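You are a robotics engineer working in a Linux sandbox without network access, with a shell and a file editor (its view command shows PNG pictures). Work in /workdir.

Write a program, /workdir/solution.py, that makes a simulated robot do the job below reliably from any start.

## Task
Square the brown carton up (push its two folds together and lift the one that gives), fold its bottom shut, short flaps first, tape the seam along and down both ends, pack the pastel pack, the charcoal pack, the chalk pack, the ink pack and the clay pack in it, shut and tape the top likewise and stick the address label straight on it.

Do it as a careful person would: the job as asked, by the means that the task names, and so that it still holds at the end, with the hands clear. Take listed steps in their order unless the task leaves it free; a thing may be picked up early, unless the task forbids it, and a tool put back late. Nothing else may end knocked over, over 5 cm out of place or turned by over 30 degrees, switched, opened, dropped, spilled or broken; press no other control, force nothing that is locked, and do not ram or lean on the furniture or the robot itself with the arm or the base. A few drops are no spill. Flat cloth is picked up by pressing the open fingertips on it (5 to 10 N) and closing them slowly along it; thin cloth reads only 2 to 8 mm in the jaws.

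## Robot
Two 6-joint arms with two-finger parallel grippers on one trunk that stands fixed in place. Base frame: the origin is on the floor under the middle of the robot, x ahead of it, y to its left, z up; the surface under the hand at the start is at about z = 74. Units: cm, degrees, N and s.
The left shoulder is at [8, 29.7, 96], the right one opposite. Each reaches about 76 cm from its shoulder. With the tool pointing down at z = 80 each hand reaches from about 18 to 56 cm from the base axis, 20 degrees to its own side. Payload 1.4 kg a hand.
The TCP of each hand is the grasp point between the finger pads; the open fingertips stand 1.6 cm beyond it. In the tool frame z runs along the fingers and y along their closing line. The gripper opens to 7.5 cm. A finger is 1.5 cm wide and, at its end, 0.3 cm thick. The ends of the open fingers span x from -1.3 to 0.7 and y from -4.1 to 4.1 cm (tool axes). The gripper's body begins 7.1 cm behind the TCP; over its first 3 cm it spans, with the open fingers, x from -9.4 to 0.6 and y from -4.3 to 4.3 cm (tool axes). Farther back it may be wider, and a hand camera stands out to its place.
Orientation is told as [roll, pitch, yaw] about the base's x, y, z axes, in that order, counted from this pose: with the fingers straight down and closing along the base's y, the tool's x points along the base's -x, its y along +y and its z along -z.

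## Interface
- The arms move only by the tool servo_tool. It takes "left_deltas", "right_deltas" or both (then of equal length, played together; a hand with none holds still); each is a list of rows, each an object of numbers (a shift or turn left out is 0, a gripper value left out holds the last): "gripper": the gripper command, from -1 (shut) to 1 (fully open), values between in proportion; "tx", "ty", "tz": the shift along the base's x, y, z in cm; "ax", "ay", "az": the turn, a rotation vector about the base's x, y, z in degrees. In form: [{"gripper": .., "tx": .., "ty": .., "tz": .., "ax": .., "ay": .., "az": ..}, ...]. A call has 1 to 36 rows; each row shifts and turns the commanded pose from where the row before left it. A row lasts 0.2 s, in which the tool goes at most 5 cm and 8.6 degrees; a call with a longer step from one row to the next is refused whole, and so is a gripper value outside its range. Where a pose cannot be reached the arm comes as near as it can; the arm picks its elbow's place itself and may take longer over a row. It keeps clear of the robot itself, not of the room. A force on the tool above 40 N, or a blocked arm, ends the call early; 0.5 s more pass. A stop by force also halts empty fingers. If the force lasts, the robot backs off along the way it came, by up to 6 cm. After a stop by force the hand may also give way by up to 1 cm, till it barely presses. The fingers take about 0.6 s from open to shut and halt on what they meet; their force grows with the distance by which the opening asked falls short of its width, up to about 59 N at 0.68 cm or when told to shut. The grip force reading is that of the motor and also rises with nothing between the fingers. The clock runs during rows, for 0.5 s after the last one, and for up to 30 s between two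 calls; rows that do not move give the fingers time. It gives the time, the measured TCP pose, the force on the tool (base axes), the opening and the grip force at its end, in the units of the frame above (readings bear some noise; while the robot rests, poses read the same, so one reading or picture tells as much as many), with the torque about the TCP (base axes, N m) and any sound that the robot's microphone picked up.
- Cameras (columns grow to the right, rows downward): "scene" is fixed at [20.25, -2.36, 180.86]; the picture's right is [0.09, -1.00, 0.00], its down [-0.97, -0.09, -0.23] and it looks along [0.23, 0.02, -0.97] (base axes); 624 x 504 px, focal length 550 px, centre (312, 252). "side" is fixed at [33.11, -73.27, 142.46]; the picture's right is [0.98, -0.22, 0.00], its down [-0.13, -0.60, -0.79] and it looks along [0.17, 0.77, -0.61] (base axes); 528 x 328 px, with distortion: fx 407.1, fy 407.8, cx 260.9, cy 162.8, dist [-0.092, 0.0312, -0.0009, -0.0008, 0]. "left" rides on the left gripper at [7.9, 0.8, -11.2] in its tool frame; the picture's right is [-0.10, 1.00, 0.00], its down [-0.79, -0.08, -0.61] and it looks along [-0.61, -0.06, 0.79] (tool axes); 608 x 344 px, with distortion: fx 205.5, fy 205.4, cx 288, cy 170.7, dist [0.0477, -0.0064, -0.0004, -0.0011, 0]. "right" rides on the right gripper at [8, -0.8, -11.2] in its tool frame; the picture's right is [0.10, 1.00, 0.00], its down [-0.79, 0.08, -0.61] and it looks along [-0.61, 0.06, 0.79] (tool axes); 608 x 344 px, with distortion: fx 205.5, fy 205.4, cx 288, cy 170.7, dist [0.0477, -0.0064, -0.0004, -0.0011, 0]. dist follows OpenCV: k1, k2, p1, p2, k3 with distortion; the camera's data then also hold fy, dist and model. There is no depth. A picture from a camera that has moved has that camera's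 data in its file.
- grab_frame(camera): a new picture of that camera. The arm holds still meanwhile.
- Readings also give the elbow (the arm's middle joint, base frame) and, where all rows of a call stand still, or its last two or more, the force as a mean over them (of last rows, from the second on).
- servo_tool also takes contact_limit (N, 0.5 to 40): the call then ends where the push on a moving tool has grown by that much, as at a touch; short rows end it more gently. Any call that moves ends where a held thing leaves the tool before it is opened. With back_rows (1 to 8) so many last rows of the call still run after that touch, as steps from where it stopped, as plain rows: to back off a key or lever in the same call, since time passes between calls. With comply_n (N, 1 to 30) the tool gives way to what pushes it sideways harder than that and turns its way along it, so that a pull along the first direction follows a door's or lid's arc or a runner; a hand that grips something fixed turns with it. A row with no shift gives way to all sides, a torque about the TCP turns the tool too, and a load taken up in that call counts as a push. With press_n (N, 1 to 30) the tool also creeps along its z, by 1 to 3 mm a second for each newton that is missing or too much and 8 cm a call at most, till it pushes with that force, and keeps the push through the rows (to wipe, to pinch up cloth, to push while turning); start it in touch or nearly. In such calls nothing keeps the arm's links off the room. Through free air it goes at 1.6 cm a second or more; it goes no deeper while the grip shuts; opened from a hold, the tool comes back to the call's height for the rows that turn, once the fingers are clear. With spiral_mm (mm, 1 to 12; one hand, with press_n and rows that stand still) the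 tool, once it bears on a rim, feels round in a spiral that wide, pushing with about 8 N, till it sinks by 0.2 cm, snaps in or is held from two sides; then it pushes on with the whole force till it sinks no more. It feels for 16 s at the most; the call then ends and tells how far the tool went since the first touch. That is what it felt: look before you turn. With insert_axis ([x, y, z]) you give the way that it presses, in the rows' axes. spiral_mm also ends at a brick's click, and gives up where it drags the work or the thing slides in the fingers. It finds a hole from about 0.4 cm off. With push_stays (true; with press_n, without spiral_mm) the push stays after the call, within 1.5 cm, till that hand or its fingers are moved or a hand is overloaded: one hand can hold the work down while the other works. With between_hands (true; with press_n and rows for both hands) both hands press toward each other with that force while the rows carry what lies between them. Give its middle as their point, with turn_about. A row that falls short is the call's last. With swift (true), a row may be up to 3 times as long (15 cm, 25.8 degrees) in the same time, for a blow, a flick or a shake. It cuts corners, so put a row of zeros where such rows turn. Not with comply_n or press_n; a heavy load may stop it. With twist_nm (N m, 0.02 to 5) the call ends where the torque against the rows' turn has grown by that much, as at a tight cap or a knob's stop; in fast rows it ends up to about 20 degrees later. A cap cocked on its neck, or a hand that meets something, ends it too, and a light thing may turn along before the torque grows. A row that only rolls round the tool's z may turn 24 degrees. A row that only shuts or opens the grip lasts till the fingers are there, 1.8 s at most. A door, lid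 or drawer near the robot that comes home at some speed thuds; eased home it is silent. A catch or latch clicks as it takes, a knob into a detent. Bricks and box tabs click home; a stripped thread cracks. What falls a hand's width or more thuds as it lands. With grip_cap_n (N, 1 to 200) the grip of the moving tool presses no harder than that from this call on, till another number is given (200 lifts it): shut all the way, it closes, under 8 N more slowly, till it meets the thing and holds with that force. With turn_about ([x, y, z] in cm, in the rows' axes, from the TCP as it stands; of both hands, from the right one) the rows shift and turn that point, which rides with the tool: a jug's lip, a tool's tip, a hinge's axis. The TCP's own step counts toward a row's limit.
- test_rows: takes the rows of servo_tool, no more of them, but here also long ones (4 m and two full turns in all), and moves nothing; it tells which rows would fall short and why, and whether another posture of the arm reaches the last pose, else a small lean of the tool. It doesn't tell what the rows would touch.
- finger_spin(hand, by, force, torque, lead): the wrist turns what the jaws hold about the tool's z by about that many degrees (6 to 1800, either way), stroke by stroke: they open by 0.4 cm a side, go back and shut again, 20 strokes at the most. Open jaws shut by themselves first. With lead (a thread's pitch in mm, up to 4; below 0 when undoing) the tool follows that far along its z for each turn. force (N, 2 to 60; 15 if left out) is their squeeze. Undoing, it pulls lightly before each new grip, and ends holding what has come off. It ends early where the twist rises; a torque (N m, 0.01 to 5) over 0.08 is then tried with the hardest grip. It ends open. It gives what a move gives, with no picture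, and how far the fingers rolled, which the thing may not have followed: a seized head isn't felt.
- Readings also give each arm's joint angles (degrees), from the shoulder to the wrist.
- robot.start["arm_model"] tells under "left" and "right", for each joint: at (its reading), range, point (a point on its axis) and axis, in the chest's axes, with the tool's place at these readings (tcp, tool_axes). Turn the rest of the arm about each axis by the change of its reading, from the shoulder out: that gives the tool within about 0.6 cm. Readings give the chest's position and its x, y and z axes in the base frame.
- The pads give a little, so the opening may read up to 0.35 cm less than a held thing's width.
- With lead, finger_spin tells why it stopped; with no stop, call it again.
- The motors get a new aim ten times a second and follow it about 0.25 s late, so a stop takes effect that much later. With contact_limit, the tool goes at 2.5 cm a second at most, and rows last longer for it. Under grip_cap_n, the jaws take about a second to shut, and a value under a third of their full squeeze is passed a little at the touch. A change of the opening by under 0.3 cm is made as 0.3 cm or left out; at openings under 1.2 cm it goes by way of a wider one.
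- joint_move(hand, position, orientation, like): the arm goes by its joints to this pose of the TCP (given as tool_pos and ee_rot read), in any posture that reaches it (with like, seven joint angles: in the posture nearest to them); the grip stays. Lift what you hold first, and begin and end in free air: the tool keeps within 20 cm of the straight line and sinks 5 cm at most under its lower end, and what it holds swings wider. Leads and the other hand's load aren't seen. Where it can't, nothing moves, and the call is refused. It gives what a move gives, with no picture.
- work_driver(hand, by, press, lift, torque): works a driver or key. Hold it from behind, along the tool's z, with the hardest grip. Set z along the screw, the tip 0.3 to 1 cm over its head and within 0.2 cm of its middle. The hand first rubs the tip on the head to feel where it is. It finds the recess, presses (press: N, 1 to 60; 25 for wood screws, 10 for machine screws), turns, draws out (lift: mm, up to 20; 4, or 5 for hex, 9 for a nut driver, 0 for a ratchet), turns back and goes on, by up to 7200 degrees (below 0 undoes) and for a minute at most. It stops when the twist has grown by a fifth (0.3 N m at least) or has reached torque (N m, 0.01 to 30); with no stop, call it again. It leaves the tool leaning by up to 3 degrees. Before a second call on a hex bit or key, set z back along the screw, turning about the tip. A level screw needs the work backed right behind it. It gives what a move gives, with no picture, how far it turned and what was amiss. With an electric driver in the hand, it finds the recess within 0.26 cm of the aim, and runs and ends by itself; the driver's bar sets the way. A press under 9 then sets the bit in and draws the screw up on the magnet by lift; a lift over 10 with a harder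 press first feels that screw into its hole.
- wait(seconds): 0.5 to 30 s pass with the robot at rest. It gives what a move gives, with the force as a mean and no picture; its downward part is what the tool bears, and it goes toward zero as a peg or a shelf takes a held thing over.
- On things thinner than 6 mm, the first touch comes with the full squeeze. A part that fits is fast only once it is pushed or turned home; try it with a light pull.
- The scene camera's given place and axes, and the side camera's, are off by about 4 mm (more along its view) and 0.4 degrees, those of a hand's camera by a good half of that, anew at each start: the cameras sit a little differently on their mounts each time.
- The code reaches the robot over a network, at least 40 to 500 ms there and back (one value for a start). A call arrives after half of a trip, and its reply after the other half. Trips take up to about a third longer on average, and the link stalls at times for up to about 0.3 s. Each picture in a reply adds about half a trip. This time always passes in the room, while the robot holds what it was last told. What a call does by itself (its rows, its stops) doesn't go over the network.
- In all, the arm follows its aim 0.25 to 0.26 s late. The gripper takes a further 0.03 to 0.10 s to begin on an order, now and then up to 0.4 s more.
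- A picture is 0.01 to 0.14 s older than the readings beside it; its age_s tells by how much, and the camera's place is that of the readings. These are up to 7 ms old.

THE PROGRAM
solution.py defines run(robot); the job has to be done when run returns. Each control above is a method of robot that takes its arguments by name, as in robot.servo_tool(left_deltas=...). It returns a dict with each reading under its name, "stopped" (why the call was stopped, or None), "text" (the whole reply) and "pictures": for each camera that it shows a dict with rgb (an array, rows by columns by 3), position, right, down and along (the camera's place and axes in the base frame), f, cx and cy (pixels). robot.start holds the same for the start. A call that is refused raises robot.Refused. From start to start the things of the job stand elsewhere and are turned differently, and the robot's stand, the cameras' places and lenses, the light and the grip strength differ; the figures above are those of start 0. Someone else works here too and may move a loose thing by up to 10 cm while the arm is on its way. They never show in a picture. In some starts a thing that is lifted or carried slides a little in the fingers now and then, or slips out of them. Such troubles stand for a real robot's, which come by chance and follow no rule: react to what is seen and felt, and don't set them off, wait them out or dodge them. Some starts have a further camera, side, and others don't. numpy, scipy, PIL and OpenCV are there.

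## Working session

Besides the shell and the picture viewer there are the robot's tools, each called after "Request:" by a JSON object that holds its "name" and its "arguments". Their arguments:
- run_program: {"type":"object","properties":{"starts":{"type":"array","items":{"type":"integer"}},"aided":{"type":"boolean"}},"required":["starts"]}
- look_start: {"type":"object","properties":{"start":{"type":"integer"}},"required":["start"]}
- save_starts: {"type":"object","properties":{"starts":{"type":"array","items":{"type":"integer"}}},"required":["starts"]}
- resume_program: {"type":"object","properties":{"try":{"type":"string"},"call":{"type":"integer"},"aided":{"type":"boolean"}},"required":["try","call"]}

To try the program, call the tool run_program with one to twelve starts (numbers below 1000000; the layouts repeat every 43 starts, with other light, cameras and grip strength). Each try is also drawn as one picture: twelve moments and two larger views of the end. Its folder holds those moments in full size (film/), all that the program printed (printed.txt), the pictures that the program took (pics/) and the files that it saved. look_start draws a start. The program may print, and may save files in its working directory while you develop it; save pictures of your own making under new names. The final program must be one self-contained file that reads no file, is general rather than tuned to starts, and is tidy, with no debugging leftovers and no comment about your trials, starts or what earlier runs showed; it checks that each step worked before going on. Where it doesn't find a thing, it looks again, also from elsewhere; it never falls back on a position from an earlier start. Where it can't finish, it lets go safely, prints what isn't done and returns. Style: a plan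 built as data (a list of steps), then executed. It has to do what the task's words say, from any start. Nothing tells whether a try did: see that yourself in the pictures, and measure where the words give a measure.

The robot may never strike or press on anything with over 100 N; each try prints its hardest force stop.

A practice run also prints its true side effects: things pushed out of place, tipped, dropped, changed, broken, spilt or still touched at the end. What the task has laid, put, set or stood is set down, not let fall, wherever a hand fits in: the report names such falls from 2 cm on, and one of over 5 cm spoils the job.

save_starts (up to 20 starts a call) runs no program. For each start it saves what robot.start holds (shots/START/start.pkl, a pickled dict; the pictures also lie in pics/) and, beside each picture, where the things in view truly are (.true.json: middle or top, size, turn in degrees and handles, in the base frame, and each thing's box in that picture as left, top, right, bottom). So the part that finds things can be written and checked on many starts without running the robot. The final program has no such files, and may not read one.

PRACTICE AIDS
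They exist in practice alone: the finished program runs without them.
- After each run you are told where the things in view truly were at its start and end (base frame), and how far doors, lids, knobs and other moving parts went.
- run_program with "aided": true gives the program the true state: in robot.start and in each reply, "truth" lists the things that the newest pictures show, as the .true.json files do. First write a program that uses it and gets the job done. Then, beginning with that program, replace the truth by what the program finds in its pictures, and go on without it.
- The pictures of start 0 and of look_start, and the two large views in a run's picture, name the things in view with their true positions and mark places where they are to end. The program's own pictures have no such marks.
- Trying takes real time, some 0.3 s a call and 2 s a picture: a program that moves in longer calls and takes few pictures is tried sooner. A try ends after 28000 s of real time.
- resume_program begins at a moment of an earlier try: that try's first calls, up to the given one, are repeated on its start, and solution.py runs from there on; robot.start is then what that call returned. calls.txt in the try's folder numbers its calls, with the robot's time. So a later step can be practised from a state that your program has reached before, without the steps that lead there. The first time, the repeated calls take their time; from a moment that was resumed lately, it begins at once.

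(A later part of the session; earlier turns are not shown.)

```bash
cd /workdir; cat parts/p2_sight.py parts/p3_things.py
```

```text
# ---------------------------------------------------------------- pictures

# Hues as (log red/green, log blue/green), counted from the blue mat's.
HUES = {
    "mat": [(0, 0), (0.08, -0.03), (-0.06, 0.04)],
    "grey": [(0.24, -0.17), (0.32, -0.25)],
    "brown": [(0.48, -0.48), (0.56, -0.58)],
    "orange": [(0.7, -0.72), (0.82, -0.95), (0.92, -1.3)],
    "yellow": [(0.42, -0.9), (0.5, -1.3)],
    "red": [(0.72, -0.3), (1.0, -0.34), (1.35, -0.5)],
    "green": [(0.05, -0.42), (-0.15, -0.56), (-0.35, -0.72)],
    "blue": [(0.1, 0.17), (0, 0.3), (-0.12, 0.45)],
}
COLOURS = list(HUES) + ["dark", "white", "hidden"]
HIDDEN = COLOURS.index("hidden")
MAT_TONE = vec(-0.25, 0.16, 4.7)
CORNERS = np.array([(x, y, z) for x in (-1, 1) for y in (-1, 1) for z in (-1, 1)])


def colour_map(rgb):
    """For each pixel, its place in COLOURS."""
    log = np.log(cv2.GaussianBlur(rgb.astype(np.float32), (0, 0), 0.6) + 4)
    tone = np.stack([log[..., 0] - log[..., 1], log[..., 2] - log[..., 1], log.mean(-1)], -1)
    mat = (norm(tone[..., :2] - MAT_TONE[:2]) < 0.2) & (tone[..., 2] > 3.8)
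    tone -= np.median(tone[mat], 0) if mat.sum() > 3000 else MAT_TONE
    colours = np.argmin([np.min([np.hypot(tone[..., 0] - a, tone[..., 1] - b) for a, b in hues], 0) for hues in HUES.values()], 0)
    mat = (norm(tone[..., :2]) < 0.1).astype(np.float32)
    light = tone[..., 2] - cv2.blur(mat * tone[..., 2], (51, 51)) / (cv2.blur(mat, (51, 51)) + 0.02)
    grey = colours == COLOURS.index("grey")
    colours[grey & (light < -0.3)] = COLOURS.index("dark")
    colours[grey & (light > 0.3)] = COLOURS.index("white")
    return colours.astype(np.uint8)


def corners(solid):
    centre, rotation, half = solid
    return centre + (CORNERS * half) @ rotation.T


def hand_parts(pose, width):
    """The fingers and the gripper's body as convex sets of points."""
    finger = np.array([(x, y, z) for z, wide, thick in ((1.8, 1.2, 0.5), (-4.5, 7, 2.4), (-7.1, 9, 2.4))
                       for x in (0.9, -wide) for y in (width / 2 - 0.15, width / 2 + thick)])
    body = corners(block((-4.4, 0, -8.6), (5.2, 5.5, 1.7)))
    return [pose[0] + part @ pose[1].T for part in (finger, finger * (1, -1, 1), body)]


class View:
    """A picture sorted into colours, with the robot's own arms blanked."""

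    def __init__(self, picture, rig=None, offset=0):
        self.origin = picture["position"] + offset * np.ones(3)
        self.axes = Rotation.from_matrix(np.array([picture[name] for name in ("right", "down", "along")])).as_matrix()
        self.focal = vec(picture["f"], picture.get("fy", picture["f"]))
        self.centre = vec(picture["cx"], picture["cy"])
        self.rgb = picture["rgb"]
        if "dist" in picture:
            matrix = np.array([(self.focal[0], 0, self.centre[0]), (0, self.focal[1], self.centre[1]), (0, 0, 1)])
            self.rgb = cv2.undistort(self.rgb, matrix, vec(*picture["dist"]))
        self.colours = colour_map(self.rgb)
        hidden = (self.rgb.max(-1) == 0).astype(np.uint8) if "dist" in picture else np.zeros_like(self.colours)
        for hand in SIDE if rig else ():
            pose = rig.pose(hand)
            hidden |= self.outline(hand_parts(pose, rig.width(hand)))
            if norm(pose[0] - self.origin) > 15:
                centres, radii = arm_balls(hand, inverse(hand, *pose)[0], hand_balls(0)[-4:])
                for pixel, depth, radius in zip(self.project(centres), self.depth(centres), radii + 1):
                    if depth > radius:
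                        cv2.circle(hidden, tuple(pixel.astype(int).tolist()), int(self.focal[0] * radius / depth), 1, -1)
        self.colours[hidden > 0] = HIDDEN

    def depth(self, points):
        return (points - self.origin) @ self.axes[2]

    def project(self, points):
        local = (points - self.origin) @ self.axes.T
        return self.centre + self.focal * np.clip(local[..., :2] / np.maximum(local[..., 2:], 0.5), -20, 20)

    def on_level(self, pixels, z):
        """Where the sight lines of pixels meet a height."""
        rays = np.concatenate([(pixels - self.centre) / self.focal, np.ones_like(pixels[..., :1])], -1) @ self.axes
        return self.origin + rays * (z - self.origin[2]) / np.minimum(rays[..., 2:], -1e-3)

    def weights(self, other=0.0, **weights):
        return np.array([weights.get(name, 0 if name == "hidden" else other) for name in COLOURS], np.float32)[self.colours]

    def colour_at(self, points):
        pixels = self.project(points).round().astype(int)
        inside = ((pixels >= 0) & (pixels < self.colours.shape[::-1])).all(-1)
        pixels = pixels * inside[..., None]
        return np.array(COLOURS)[np.where(inside, self.colours[pixels[..., 1], pixels[..., 0]], HIDDEN)]

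    def outline(self, parts):
        """The pixels that convex sets of points cover."""
        mask = np.zeros_like(self.colours)
        for part in parts:
            if self.depth(part).max() > 1:
                cv2.fillConvexPoly(mask, cv2.convexHull((self.project(part) * 16).round().astype(np.int32)), 1, shift=4)
        return mask

    def blank(self, *solids):
        self.colours[self.outline([corners(solid) for solid in solids]) > 0] = HIDDEN

    def share(self, parts, *colours):
        """The part of an outline's visible pixels that has one of these colours, and their number."""
        seen = self.colours[(self.outline(parts) > 0) & (self.colours != HIDDEN)]
        return np.isin(seen, [COLOURS.index(name) for name in colours]).sum() / max(len(seen), 1), len(seen)

    def patches(self, z, least, *colours):
        """The points, at a height, of each patch of these colours that covers so many square cm; largest first."""
        mask = np.isin(self.colours, [COLOURS.index(name) for name in colours]).astype(np.uint8)
        mask = cv2.morphologyEx(cv2.morphologyEx(mask, cv2.MORPH_OPEN, np.ones((2, 2))), cv2.MORPH_CLOSE, np.ones((3, 3)))
        count, labels, stats, _ = cv2.connectedComponentsWithStats(mask)
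        found = []
        for label in 1 + np.flatnonzero(stats[1:, 4] > 12):
            points = self.on_level(np.argwhere(labels == label)[:, ::-1].astype(float), z)
            area = np.sum(self.depth(points) ** 3) / self.focal.prod() / (self.origin[2] - z)
            if area > least:
                found.append((area, points))
        return [points for _, points in sorted(found, key=lambda item: -item[0])]

    def spots(self, z, apart, *colours):
        """The thickest spots of these colours, at a height and so far apart."""
        mask = np.isin(self.colours, [COLOURS.index(name) for name in colours]).astype(np.uint8)
        thickness = cv2.distanceTransform(cv2.morphologyEx(mask, cv2.MORPH_CLOSE, np.ones((2, 2))), cv2.DIST_L2, 5)
        rows, columns = np.nonzero((thickness >= cv2.dilate(thickness, np.ones((7, 7)))) & (thickness > 1.5))
        points = self.on_level(np.stack([columns, rows], -1).astype(float), z)
        sizes, found = thickness[rows, columns] * self.depth(points) / self.focal[0], []
        for i in np.argsort(-sizes):
            if 0.45 < sizes[i] < 5 and all(norm(points[i, :2] - other) > apart for other in found):
                found.append(points[i, :2])
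        return found

    def fit(self, layers, starts, steps, doubt=lambda values: 0):
        """The values with which a shape best covers its colours.

        Each layer is a function from values to convex parts, with a weight for each pixel.
        """
        def cost(values):
            return doubt(values) - sum(cv2.sumElems(cv2.copyTo(weights, self.outline(shape(values))))[0] for shape, weights in layers)

        def refine(values, scale):
            simplex = values + scale * np.vstack([np.zeros(len(steps)), np.diag(steps)])
            return minimize(cost, values, method="Nelder-Mead", options=dict(initial_simplex=simplex, xatol=0.1 * scale, fatol=1e9)).x

        best = min((refine(values, 1) for values in sorted((vec(*start) for start in starts), key=cost)[:4]), key=cost)
        return refine(refine(best, 0.5), 0.25)

# ---------------------------------------------------------------- the things; a place is (x, y, yaw)

PACKS = {"pastel": ("orange", vec(8.5, 5.6, 2.4)), "charcoal": ("dark", vec(10, 4, 2.2)),
         "chalk": ("green", vec(8.2, 5.2, 2.8)), "ink": ("blue", vec(6.2, 4.2, 4)), "clay": ("red", vec(7, 4.5, 2.4))}
LABEL, LABEL_Z = vec(11.4, 7.6, 0), 81.5
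GUN_Z, ROLL, ROLLER, GUN_WEIGHT_AT = 76.9, vec(13, 2.6, 0), vec(23.5, -3.5, 0), vec(11, 1, 0)
HALF_LONG, HALF_SHORT, FLAP = 11.2, 7.7, 7.5
BOTTOM_UP, UPRIGHT, LID = 91.3, 84.3, 0.55  # the heights of the upper short flaps' creases, and of the shut lid over them


def on(place, local, z=0):
    """Points given in a place's own axes, their heights counted from z."""
    return vec(place[0], place[1], z) + np.asarray(local) @ turn(Z, place[2]).T


def standing(place, size, floor=TABLE):
    return block((place[0], place[1], floor + size[2] / 2), vec(*size) / 2, turn(Z, place[2]))


def disc(centre, radius, low, high):
    return np.array([centre + vec(radius * cos(a), radius * sin(a), z) for a in range(0, 360, 20) for z in (low, high)])


def flat_shape(place):
    return [corners(standing(place, (37.5, 24.7, 0.8)))]


def gun_handle(place):
    return [on(place, corners(block((0.3, 0, 0), (6.3, 1.15, 1.5))), GUN_Z), on(place, disc(ROLL, 3.6, 2.7, 2.8), GUN_Z)]


def gun_roll(place):
    return [on(place, disc(ROLL, 5.3, -2.4, 2.4), GUN_Z)]


def label_shape(place, z=LABEL_Z):
    return [corners(standing(place, LABEL, z))]


def middle(points):
    return points[:, :2].mean(0)


def find_flat(view, near=None):
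    """The place of the flat carton; its yaw runs along its length, to the left."""
    weights = view.weights(brown=1, mat=-1)
    spots = [near[:2]] if near is not None else [middle(p) for p in view.patches(TABLE, 60, "brown") if middle(p)[0] < 70]
    starts = [(x + dx, y + dy, yaw) for x, y in spots[:3] for dx in (-4, 0, 4) for dy in (-4, 0, 4) for yaw in range(50, 131, 10)]
    if starts:
        place = view.fit([(flat_shape, weights)], starts, (2, 2, 5))
        if view.share(flat_shape(place), "brown")[0] > 0.85:
            return place
    return None


def axes(place):
    """The ways along the carton to its left end, and across it away from the robot."""
    return turn(Z, place[2]) @ X, turn(Z, place[2]) @ -Y


def tube_shape(place):
    """The walls of the squared carton that lies on a short side; a fourth value is the angle at its corners."""
    along, across = axes(place)
    foot = [at_height(place, TABLE) + side * HALF_SHORT * along for side in (-1, 1)]
    ring = foot + [point + 2 * HALF_LONG * (sin(place[3]) * Z + cos(place[3]) * along) for point in foot[::-1]]
    return [np.array([point + end * across for point in (ring[i - 1], ring[i]) for end in (-12.4, 12.4)]) for i in range(4)]


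def carton_shape(place, crease, short, long):
    """The standing carton with its flaps folded by these angles; a fourth value is the angle at its corners."""
    a, b = turn(Z, place[2] + (90 - place[3]) / 2) @ X * HALF_LONG, turn(Z, place[2] + (90 + place[3]) / 2) @ X * HALF_SHORT
    parts, floor = [], []
    for out, edge, angle in ((a, b, short), (-a, b, short), (b, a, long), (-b, a, long)):
        rim = at_height(place, crease + 0.2) + out + np.array([edge, -edge])
        inward = -unit(out - edge * (out @ edge) / (edge @ edge))
        floor.append(rim - (crease + 0.2 - TABLE) * Z)
        parts += [np.vstack([rim, floor[-1]]), np.vstack([rim, rim + FLAP * (cos(angle) * Z + sin(angle) * inward)])]
    return parts + [np.vstack(floor)] * (crease == UPRIGHT)


def find_brown(view, shape, near, slack=4):
    """The place and corner angle with which a shape of the carton fits the picture."""
    weights = view.weights(brown=1, orange=0.5, mat=-1)
    expected, scale = np.r_[near[:3], 90], vec(1, 1, 4, slack)
    far = [middle(patch) for patch in view.patches(TABLE + 10, 80, "brown", "orange") if norm(middle(patch) - near[:2]) < 25]
    for starts in ([expected + (x, y, yaw, 0) for x in (-2, 0, 2) for y in (-2, 0, 2) for yaw in (-10, 0, 10)],
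                   [(x, y, near[2] + yaw, 90) for x, y in far[:2] for yaw in range(-90, 90, 15)]):
        if starts:
            place = view.fit([(shape, weights)], starts, (1, 1, 4, 4), lambda values: 4 * np.abs((values - expected) / scale).sum())
            bare, count = view.share(shape(place), "mat")
            brown = view.share(shape(place), "brown", "orange")[0]
            if bare < 0.06 and brown > 0.55 and count > 0.35 * view.outline(shape(place)).sum():
                return place
    return None


def find_pack(view, name, likely, floor=TABLE):
    """The place of a pack that lies flat at a height, at a spot that is likely."""
    colour, size = PACKS[name]

    def shape(place, grown=0):
        return [corners(standing(place, size + (grown, grown, 0), floor))]

    def band(place):
        return [on(place, size * [(x, y, 1) for x in (0.14, 0.42) for y in (-0.46, 0.46)], floor)]

    body = view.weights(-1, **{"grey": 0.3, "white": 0.3, "brown": -0.7, colour: 1})
    layers = [(shape, 1.3 * body), (lambda place: shape(place, 1.6), -0.3 * body), (band, view.weights(white=0.7, **{colour: -0.7}))]
    best, best_mark = None, 0.55
    for x, y in [spot for spot in view.spots(floor + size[2], 4, colour) if likely(spot)][:8]:
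        starts = [(x + d * cos(yaw), y + d * sin(yaw), yaw) for yaw in range(0, 360, 20) for d in (0, 1.5, 3)]
        place = view.fit(layers, starts, (1, 1, 8))
        (own, count), (wide, wide_count) = (view.share(shape(place, grown), colour, "white", "grey") for grown in (0, 2.4))
        spill = (wide * wide_count - own * count) / max(wide_count - count, 1)
        mark = min(own, 3 * view.share(shape(place), colour)[0], 0.2 + view.share(band(place), "white", "grey")[0],
                   1.3 * count / max(view.outline(shape(place)).sum(), 1)) - 0.6 * max(spill - 0.25, 0)
        if mark > best_mark:
            best, best_mark = place, mark
    return best


def find_gun(view, near=None):
    """The place of the tape gun's handle; its yaw points to the nose."""
    layers = [(gun_handle, view.weights(-1, red=1)), (gun_roll, view.weights(-1, red=0.5, orange=1, yellow=0.5, brown=0.4))]
    spots = [middle(patch) for patch in view.patches(GUN_Z + 2, 8, "red")]
    starts = [(*(spot - turn(Z, yaw)[:2] @ part), yaw) for spot in spots for part in (0 * ROLL, ROLL) for yaw in range(-180, 180, 15)]
    starts = starts if near is None else [near] + [start for start in starts if norm(near[:2] - start[:2]) < 14]
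    if starts:
        place = view.fit(layers, starts, (1, 1, 5))
        (red, count), (roll, _) = view.share(gun_handle(place)[:1], "red"), view.share(gun_roll(place), "red", "orange", "brown")
        if red > 0.7 and roll > 0.7 and count > 0.4 * view.outline(gun_handle(place)[:1]).sum() > 0:
            return place
    return None


def find_label(view, z=LABEL_Z, near=None):
    """The place of the address label; its yaw runs along its length."""
    weights = view.weights(-1, white=1, grey=-0.2, dark=-0.5)
    best, best_mark = None, 0.45
    for patch in view.patches(z, 25, "white"):
        x, y = middle(patch)
        if np.ptp(patch, axis=0).max() > 20 or (norm(near[:2] - (x, y)) > 14 if near is not None else not (45 < x < 95 and -45 < y < 5)):
            continue
        place = view.fit([(lambda p: label_shape(p, z), weights)], [(x, y, yaw) for yaw in range(-90, 90, 10)], (1, 1, 5))
        rim = on(place, [(x, y, 0) for x in range(-2, 7) for y in (-4.8, 4.8)], z)
        mark = view.share(label_shape(place, z), "white", "grey")[0] - np.mean(view.colour_at(rim) == "white")
        if mark > best_mark:
            best, best_mark = vec(place[0], place[1], wrap(place[2], 180)), mark
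    return best


def find_room(view):
    """The table's front edge, and solids for the wall, the board and the cloth."""
    patches = view.patches(TABLE, 40, "mat")
    if not patches:
        raise Failed("the table is not in view")
    mat = np.vstack([patch for patch in patches if abs(middle(patch)[1] - 5) < 50 and 15 < middle(patch)[0] < 95])
    front, left = np.percentile(mat[:, 0], 0.3), np.percentile(mat[:, 1], 99.8)
    lines = np.arange(0, 31, 3)
    ends = np.array([np.max(mat[abs(mat[:, 1] - y) < 1, 0], initial=55) for y in lines])
    slope = np.median([(ends[j] - ends[i]) / (lines[j] - lines[i]) for j in range(len(lines)) for i in range(j)])
    board = (np.median(ends - slope * lines), 0, -np.degrees(np.arctan(np.clip(slope, -0.3, 0.3))))
    solids = {"wall": block((50, max(left, 40) + 6, 110), (90, 5, 60)),
              "board": block(on(board, (5, 12, 95)), (5, 32, 21), turn(Z, board[2]))}
    cloth = [patch for patch in view.patches(TABLE + 2, 25, "yellow") if middle(patch)[1] < -30]
    low, high = np.percentile(cloth[0], (0.5, 99.5), axis=0) if cloth else (vec(35, -70, 76), vec(65, -42, 76))
    solids["cloth"] = block((low + high) / 2, (high - low) / 2 + (0, 0, 3))
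    return front, solids


def fingertips(pose, shift):
    cuts = [[(x, y * half, z) for x in (0.55, -wide) for y in (-1, 1)] for z, wide, half in ((1.4, 0.5, 0.3), (-1.2, 2.2, 0.9), (-4.4, 5.5, 1.6))]
    return [pose[0] + vec(*shift, 0) + np.array(a + b) @ pose[1].T for a, b in zip(cuts, cuts[1:])]


def find_fingertips(view, pose):
    """How far from their reading the picture shows shut fingertips."""
    near = view.outline([disc(pose[0] + 1.6 * pose[1][:, 2], 4, 0, 0)])
    weights = view.weights(-1, dark=1, grey=1) * near
    starts = [(x, y) for x in range(-2, 3) for y in range(-2, 3)]
    shift = view.fit([(lambda s: fingertips(pose, s), weights)], starts, (0.5, 0.5))
    return vec(*shift, 0) if norm(shift) < 2.6 and view.share(fingertips(pose, shift), "dark", "grey")[0] > 0.8 else None


def around(place, distance):
    return lambda spot: norm(spot - place[:2]) < distance
```

```bash
cd /workdir; cat parts/p4_job.py parts/p5_square.py
```

```text
# ---------------------------------------------------------------- looking round

TIP = vec(0, 0, 1.6)
PARKED = {"left": (vec(11, 11, 99), turn(Z, -80) @ DOWN), "right": (vec(11, -47, 99), turn(Z, -80) @ DOWN)}
ASIDE = (vec(30, 28, 97), turn(Z, -40) @ DOWN)
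LOOKOUTS = [(vec(x, y, 99), turn(Z, yaw) @ turn(Y, -12) @ DOWN) for x, y, yaw in ((30, 30, 0), (36, 18, -30), (22, 24, 20))]
MIRROR = np.diag([1.0, -1.0, 1.0])


def leaning(towards, lean, roll=0):
    """Tool axes with the fingers leant from straight down towards a heading; unrolled, the camera is underneath."""
    return turn(Z, towards) @ turn(Y, -lean) @ DOWN @ turn(Z, roll)


def margin(hand, *poses):
    return inverse(hand, np.array([pose[0] for pose in poses]), np.array([pose[1] for pose in poses]))[1].min()


def footprint(place, size, z=TABLE + 1):
    """Points that cover a thing's outline at a height."""
    return on(place, [(x * size[0], y * size[1], 0) for x in np.linspace(-0.5, 0.5, 5) for y in (-0.5, 0, 0.5)], z)


class Job(Rig):
    """The robot with what it knows of the things."""

    def __init__(self, robot):
        super().__init__(robot)
        self.offset, self.front, self.work, self.places = np.zeros(3), None, None, {}
        self.crease, self.flaps, self.grasp = BOTTOM_UP, (0, 0), None
        self.solids["wall"] = block((50, 47, 110), (90, 5, 60))
        self.solids["things"] = block((60, 0, TABLE), (45, 70, 8))

    def view(self, camera="scene"):
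        picture = self.call("grab_frame", camera=camera)["pictures"][camera]
        return View(picture, self, self.offset if camera == "scene" else 0)

    def views(self, name):
        """Looks at a thing: first as the arms are, then with them out of the way, then from elsewhere."""
        yield self.view()
        self.park(*[hand for hand in SIDE if not len(self.load[hand])])
        yield self.view()
        if "side" in self.robot.start["pictures"]:
            yield self.view("side")
        hand = "right" if name in ("gun", "label") else "left"
        for point, rotation in LOOKOUTS if not len(self.load[hand]) else ():
            self.travel(hand, (point, rotation) if hand == "left" else (MIRROR @ point, MIRROR @ rotation @ MIRROR), hold=2)
            yield self.view(hand)

    def park(self, *hands):
        for hand in hands:
            if norm(self.aim[hand][0] - PARKED[hand][0]) > 3:
                self.travel(hand, PARKED[hand])

    def room(self, hand, poses, width=0, ignore=()):
        """The least joint margin and the least gap of an arm at these poses."""
        q, margins = inverse(hand, np.array([pose[0] for pose in poses]), np.array([pose[1] for pose in poses]))
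        return margins.min(), self.clearance(hand, q, width, ignore, other=False).min() if margins.min() > 0 else 0

    def gap(self, points, *ignore):
        return min(block_distance(solid, points).min() for name, solid in self.solids.items() if not name.startswith(("table", *ignore)))

    def note(self, name, place):
        """Keeps a thing's place, and its bulk as something to keep clear of."""
        self.places[name] = place
        if name in PACKS:
            self.solids[name] = standing(place, PACKS[name][1])
        elif name == "flat":
            self.solids["carton"] = standing(place, (37.5, 25, 1.2))
        elif name == "tube":
            self.solids["carton"] = standing(place, (16.5, 25, 22.8))
        elif name == "carton":
            self.solids["carton"] = standing(place, (22.8, 15.8, self.crease + LID - TABLE + FLAP * cos(min(self.flaps))))
        elif name == "label":
            self.solids["feeder"] = standing((*on(place, (2.6, 0, 0))[:2], place[2]), (12, 12, LABEL_Z - TABLE))
        elif name == "gun":
            self.solids["gun handle"] = standing((*on(place, (1, 0, 0))[:2], place[2]), (14, 2.4, 4.5))
            self.solids["gun roll"] = standing((*on(place, ROLL)[:2], place[2]), (10, 10, 5.8))
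            self.solids["gun nose"] = standing((*on(place, (21, -2, 0))[:2], place[2]), (7.5, 5.5, 5.8))

    def forget(self, name):
        self.solids = {key: solid for key, solid in self.solids.items() if not key.startswith(name)}

    def on_table(self, spot):
        return self.front < spot[0] < self.front + 55 and -25 < spot[1] < 55 and all(
            block_distance(self.solids[name], at_height(spot, TABLE + 2)) > -1 for name in ("wall", "board", "carton") if name in self.solids)

    def seek(self, view, name):
        """Looks for a thing in one picture, and notes it. Tells whether it was seen."""
        if name in PACKS:
            view.blank(*[(centre, rotation, half + 0.8) for key, (centre, rotation, half) in self.solids.items() if key.startswith(("feeder", "gun"))])
            place = find_pack(view, name, self.on_table)
        elif name == "tube":
            place = find_brown(view, tube_shape, self.places[name], 0.5)
        elif name == "carton":
            place = find_brown(view, lambda values: carton_shape(values, self.crease, *self.flaps), self.places[name])
        elif name == "label":
            place = find_label(view)
        else:
            place = {"flat": find_flat, "gun": find_gun}[name](view, self.places.get(name))
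        dbg(self, "seek", name, place)
        if place is not None:
            self.note(name, place)
        return place is not None

    def find(self, name):
        if not any(self.seek(view, name) for view in self.views(name)):
            raise Failed(f"the {name} is nowhere to be seen")
        return self.places[name]

    def seek_near(self, name):
        """Looks at a pack with the left hand's camera, else from elsewhere. Tells how far it is from where it was."""
        known = self.places[name]
        place = find_pack(self.view("left"), name, around(known, 15))
        dbg(self, "seek near", name, place)
        if place is None:
            self.find(name)
            return np.inf
        self.note(name, place)
        return norm((place - known)[:2])

    def moved(self, name, by=1.5):
        """Looks again as the arms are, and tells whether a thing is no longer where it was."""
        known = self.places[name]
        return self.seek(self.view(), name) and max(norm((self.places[name] - known)[:2]), abs(self.places[name][2] - known[2]) / 5) > by


def align_camera(job):
    """Shows the scene camera the fingertips of both hands, and takes out how far off it sees them."""
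    shifts = []
    for x in (39, 45):
        for hand, side in SIDE.items():
            job.travel(hand, placing(TIP, vec(x, 7 * side, 85), leaning(-30 * side, 62, -90 * side)), width=0, hold=2)
        view = View(job.call("grab_frame", camera="scene")["pictures"]["scene"])
        shifts += [shift for hand in SIDE for shift in [find_fingertips(view, job.pose(hand))] if shift is not None]
    if shifts:
        job.offset = -np.mean(shifts, 0)
    dbg(job, "offset", job.offset, len(shifts))


def choose_work_place(job):
    """The spot where the carton can turn freely, in good reach and with room for the gun's nose at its right end."""
    def cost(spot):
        outline = np.vstack([footprint((*spot, yaw), (22.8, 15.8)) for yaw in (90, 115, 145)])
        nose = on((*spot, TAPING_YAW), [(s, 0, 5) for s in (-15, -19)], TABLE)
        return (norm((spot - (40, 0)) * (1, 0.7)) + 4 * max(0, job.front + 12 - spot[0]) + 4 * max(0, 36 - spot[0])
                + 4 * max(0, 2 - job.gap(outline, "carton", "mount", "gun", *PACKS)) + 2 * max(0, 2 - job.gap(outline, "carton", "mount"))
                + 4 * max(0, 4 - job.gap(nose, "carton", "gun", *PACKS)))

    return min((vec(x, y) for x in range(33, 49) for y in range(-5, 9)), key=cost)


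def survey(job):
    """Finds the room and all the things."""
    job.park(*SIDE)
    job.front, solids = find_room(job.view())
    job.solids.update(solids)
    align_camera(job)
    job.park(*SIDE)
    view = job.view()
    for name in [name for name in ("flat", "label", "gun", *PACKS) if not job.seek(view, name)]:
        job.find(name)
    job.forget("things")
    job.places["gun home"], job.work = job.places["gun"], choose_work_place(job)
    dbg(job, "work", job.work, job.front)


# ---------------------------------------------------------------- squaring the carton and standing it up

JAWS = 3.5
FOLD_SPOTS = {"left": vec(-0.3, JAWS / 2, 1.6), "right": vec(-0.3, 0, 1.6)}
LYING_YAW, FOLDING_YAW, TAPING_YAW = 100, 105, 145


def fold_axes(hand, yaw, lean, pitch=0):
    return turn(Z, yaw - 90) @ turn(X, -lean * SIDE[hand]) @ turn(Y, -pitch) @ DOWN


def notch(angle):
    """Where a corner of this angle lies between the half open fingers."""
    return vec(-0.3, 0, 1.6 - JAWS / 2 * cos(angle / 2) / sin(angle / 2))


def beside_folds(place, aside, up):
    along, across = axes(place)
    middle = at_height(place, TABLE + up) + aside * across
    return {hand: placing(FOLD_SPOTS[hand], middle + 20 * side * along, fold_axes(hand, place[2], 15 * (side > 0)))
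            for hand, side in SIDE.items()}


def reach_folds(job):
    """Sets the fingertips on the table beside the two folds. Tells how far from their middle they are."""
    def mark(aside):
        rooms = [job.room(hand, [pose, shifted(pose, 4 * Z)], JAWS * (hand == "left"), ("table", "carton"))
                 for hand, pose in beside_folds(job.places["flat"], aside, 0).items()]
        return sum(min(joints, 10) / 3 + 2 * min(gap, 1.2) for joints, gap in rooms) - 0.15 * abs(aside)

    for _ in range(3):
        aside = max(np.arange(-3.5, 3.6, 0.5), key=mark)
        over = beside_folds(job.places["flat"], aside, 7)
        for hand in SIDE:
            job.travel(hand, over[hand], width=JAWS * (hand == "left"), hold=1)
        if not job.moved("flat"):
            break
    down = beside_folds(job.places["flat"], aside, -1.2)
    job.follow({hand: [shifted(down[hand], (over[hand][0] - job.pose(hand)[0]) * (1, 1, 0))] for hand in SIDE}, speed=1.2, hold=2)
    dbg(job, "touch", aside, mark(aside), [job.spot(hand, FOLD_SPOTS[hand]) for hand in SIDE])
    if max(job.spot(hand, FOLD_SPOTS[hand])[2] for hand in SIDE) > TABLE + 1.5:
        raise Failed("a fingertip found no room beside its fold")
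    return aside


def buckle(job, height):
    """Pushes the folds together while lifting the left one. Tells whether it gave."""
    yaw, along = job.places["flat"][2], axes(job.places["flat"])[0]

    def tip(hand):
        return job.spot(hand, FOLD_SPOTS[hand])

    def squeeze(left, lean, force):
        push = force * unit(right - left)
        job.follow({"left": [bearing("left", FOLD_SPOTS["left"], left, fold_axes("left", yaw, lean), push)],
                    "right": [bearing("right", FOLD_SPOTS["right"], right, fold_axes("right", yaw, 0), -push - Z)]}, speed=1, spin=3, hold=1)
        return norm(tip("left") - tip("right"))

    level = tip("left")[2] + height
    job.shift("left", Z)
    for _ in range(8):
        if level - tip("left")[2] > 0.07:
            job.shift("left", Z * min(level - tip("left")[2], 0.35), hold=1)
    right = at_height(tip("left") - 37.4 * along, tip("right")[2] + 0.1)
    dbg(job, "height", tip("left")[2] - level + height)
    job.line("right", bearing("right", FOLD_SPOTS["right"], right, fold_axes("right", yaw, 0), 3 * along - Z), speed=1, hold=1)
    gaps = [squeeze(tip("left"), 15, 7)]
    left, right = tip("left"), tip("right")
    lifted = left - 37 * (1 - cos(20)) * along + 37 * sin(20) * Z
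    gaps.append(squeeze(lifted, 45, 8))
    for force in range(10, 25, 2):
        dbg(job, "gap", force, gaps[-1], "truth")
        if gaps[-1] < max(gaps) - 1:
            return True
        gaps.append(squeeze(lifted, 45, force))
    squeeze(lifted, 45, 7)
    squeeze(left + 0.3 * Z, 15, 5)
    squeeze(left + 0.5 * Z, 15, 0)
    job.follow({hand: [shifted(job.aim[hand], side * along + up * Z) for up in (0.3, 7)] for hand, side in SIDE.items()})
    return False


def open_up(job, aside):
    """Opens the buckled carton while sliding it to the work place, and bends its creases so far that it stays square."""
    start, first = at_height(job.spot("right", FOLD_SPOTS["right"]), TABLE + 1), job.places["flat"][2]
    along, across = axes((0, 0, LYING_YAW))
    end = at_height(job.work, TABLE + 1) - 6 * along + aside * across
    pitch = np.clip(2 * (job.work[0] - 34), 0, 25)

    def wall(yaw, angle):
        return cos(angle) * axes((0, 0, yaw))[0] + sin(angle) * Z

    def left(foot, yaw, angle, seat, push=None, out=0):
        corner = foot + 15.3 * wall(yaw, 0) + (22.2 + out) * wall(yaw, angle) + 0.2 * Z
        force = min(12, 0.15 * norm(foot - corner) / sin(angle)) * unit(foot - corner) if push is None else push * wall(yaw, angle + 90)
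        share = min(1, (angle - 35) / 45)
        force = force - seat * wall(yaw, angle)
        spot = (1 - share) * FOLD_SPOTS["left"] + share * notch(angle)
        return bearing("left", spot, corner, fold_axes("left", yaw, min(60, 90 - angle / 2), pitch * share), force), force

    def pusher(foot, yaw, lean, force):
        return bearing("right", FOLD_SPOTS["right"], foot, fold_axes("right", yaw, lean), force * wall(yaw, 0))

    def cage(angle, back=0):
        corner = foot + 22.2 * wall(LYING_YAW, angle) + (0.2 + out / 2) * Z
        return backed(placing(notch(162 - 0.8 * angle) + 0.5 * Z, corner, fold_axes("right", LYING_YAW, 18 + 0.3 * angle, pitch)), back)

    for angle, share, lean in ((50, 0.2, 4), (65, 0.6, 15), (80, 1, 28)):
        foot, yaw = start + share * (end - start), first + share * (LYING_YAW - first)
        aim, force = left(foot, yaw, angle, 1)
        job.follow({"left": [aim], "right": [pusher(foot, yaw, lean, 1.5 - force @ wall(yaw, 0))]}, speed=1.5, spin=3)
        dbg(job, "opening", angle, "truth")
    foot = at_height(job.spot("right", FOLD_SPOTS["right"]), TABLE + 0.3)
    job.follow({"left": [left(foot, LYING_YAW, 86, 3, 1.5)[0]], "right": [pusher(foot, LYING_YAW, 30, 1.5)]})
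    out = np.clip(norm(job.spot("left", notch(88)) - 0.2 * Z - foot - 15.3 * along) - 22.2, -1, 3)
    dbg(job, "upright", out, "truth")
    job.shift("right", 5 * Z - 6 * along, speed=2)
    job.line("right", cage(88, 7), width=JAWS)
    job.line("right", cage(88), speed=1.5)
    for angles, seat, push, rest in (((105, 122, 138), 3, 1.5, 20), ((120, 100, 84), 2, 0, 0.5)):
        job.follow({"left": [left(foot, LYING_YAW, angle, seat, push, out)[0] for angle in angles],
                    "right": [cage(angle) for angle in angles]}, speed=2, spin=4)
        job.wait(rest)
        dbg(job, "bent", "truth")
    job.follow({hand: [backed(job.aim[hand], 5)] for hand in SIDE}, speed=1.5, hold=2)
    job.note("tube", vec(*(foot + HALF_SHORT * along - aside * across)[:2], LYING_YAW))


def square(job):
    for height in (0.3, 0.15, 0.5):
        job.find("flat")
        aside = reach_folds(job)
        if buckle(job, height):
            open_up(job, aside)
            job.find("tube")
            return
    raise Failed("neither fold gave")


def flap_pinch(centre, yaw, tipped, lead, depth=5):
    """The pose that holds the upper short flap of the lying carton when that is tipped up by an angle."""
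    body = turn(Z, yaw) @ turn(Y, tipped)
    flap = body @ turn(Y, lead)
    return placing(TIP, centre + body @ vec(-4.7, 0.5, 11) - (FLAP - depth) * flap[:, 0], flap @ turn(Z, -32) @ frame(X, Y))


def stand_up(job):
    """Takes the carton by a bottom flap and stands it on its top flaps."""
    def entering(depth, lead, up):
        point, rotation = flap_pinch(centre, yaw, 0, 0, depth)
        return placing(TIP, point + rotation @ TIP + up * Z, turn(turn(Z, yaw) @ Y, lead) @ rotation)

    job.park("right")
    for _ in range(3):
        place = job.places["tube"]
        centre, yaw = at_height(place, 85.3) + HALF_LONG * 2 * cos(place[3]) * axes(place)[0], place[2] - 90
        job.travel("left", entering(-3, 22, 2), width=OPEN, hold=1)
        if not job.moved("tube", 2.5):
            break
    job.line("left", entering(5, 14, 0.5), speed=1.5, hold=1)
    job.grip("left", 0)
    dbg(job, "pinched", job.width("left"), "truth")
    if not 0.1 < job.width("left") < 1:
        raise Failed("the fingers missed the flap")
    keys, path = [vec(0, yaw, *centre, 14)], []
    for tipped, towards, share in ((16, max(yaw, 0), 0), (45, 28, 0.6), (60, 52, 1), (72, 72, 1), (88, FOLDING_YAW, 1)):
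        keys.append(vec(tipped, towards, *(centre[:2] + share * (job.work - centre[:2])), 77 + 12.5 * sin(tipped) + HALF_LONG * cos(tipped),
                        max(26 * sin(tipped) - 11 * cos(tipped), 6)))
        for key in np.linspace(*keys[-2:], int(np.abs(keys[-1] - keys[-2])[:2].max() / 4) + 2)[1:]:
            path.append(flap_pinch(key[2:5], key[1], key[0], key[5]))
    job.line("left", *path, hold=2)
    stood = at_height(job.work, 86.4)
    job.line("left", flap_pinch(stood + 0.2 * Z, FOLDING_YAW, 90, 8), flap_pinch(stood, FOLDING_YAW, 90, 0), speed=1, spin=3, hold=1)
    job.grip("left", 3.75)
    job.line("left", flap_pinch(stood, FOLDING_YAW, 90, 0, -3), speed=2, hold=1)
    job.crease, job.flaps = BOTTOM_UP, (0, 0)
    job.note("carton", vec(*job.work, FOLDING_YAW))
    job.find("carton")
```

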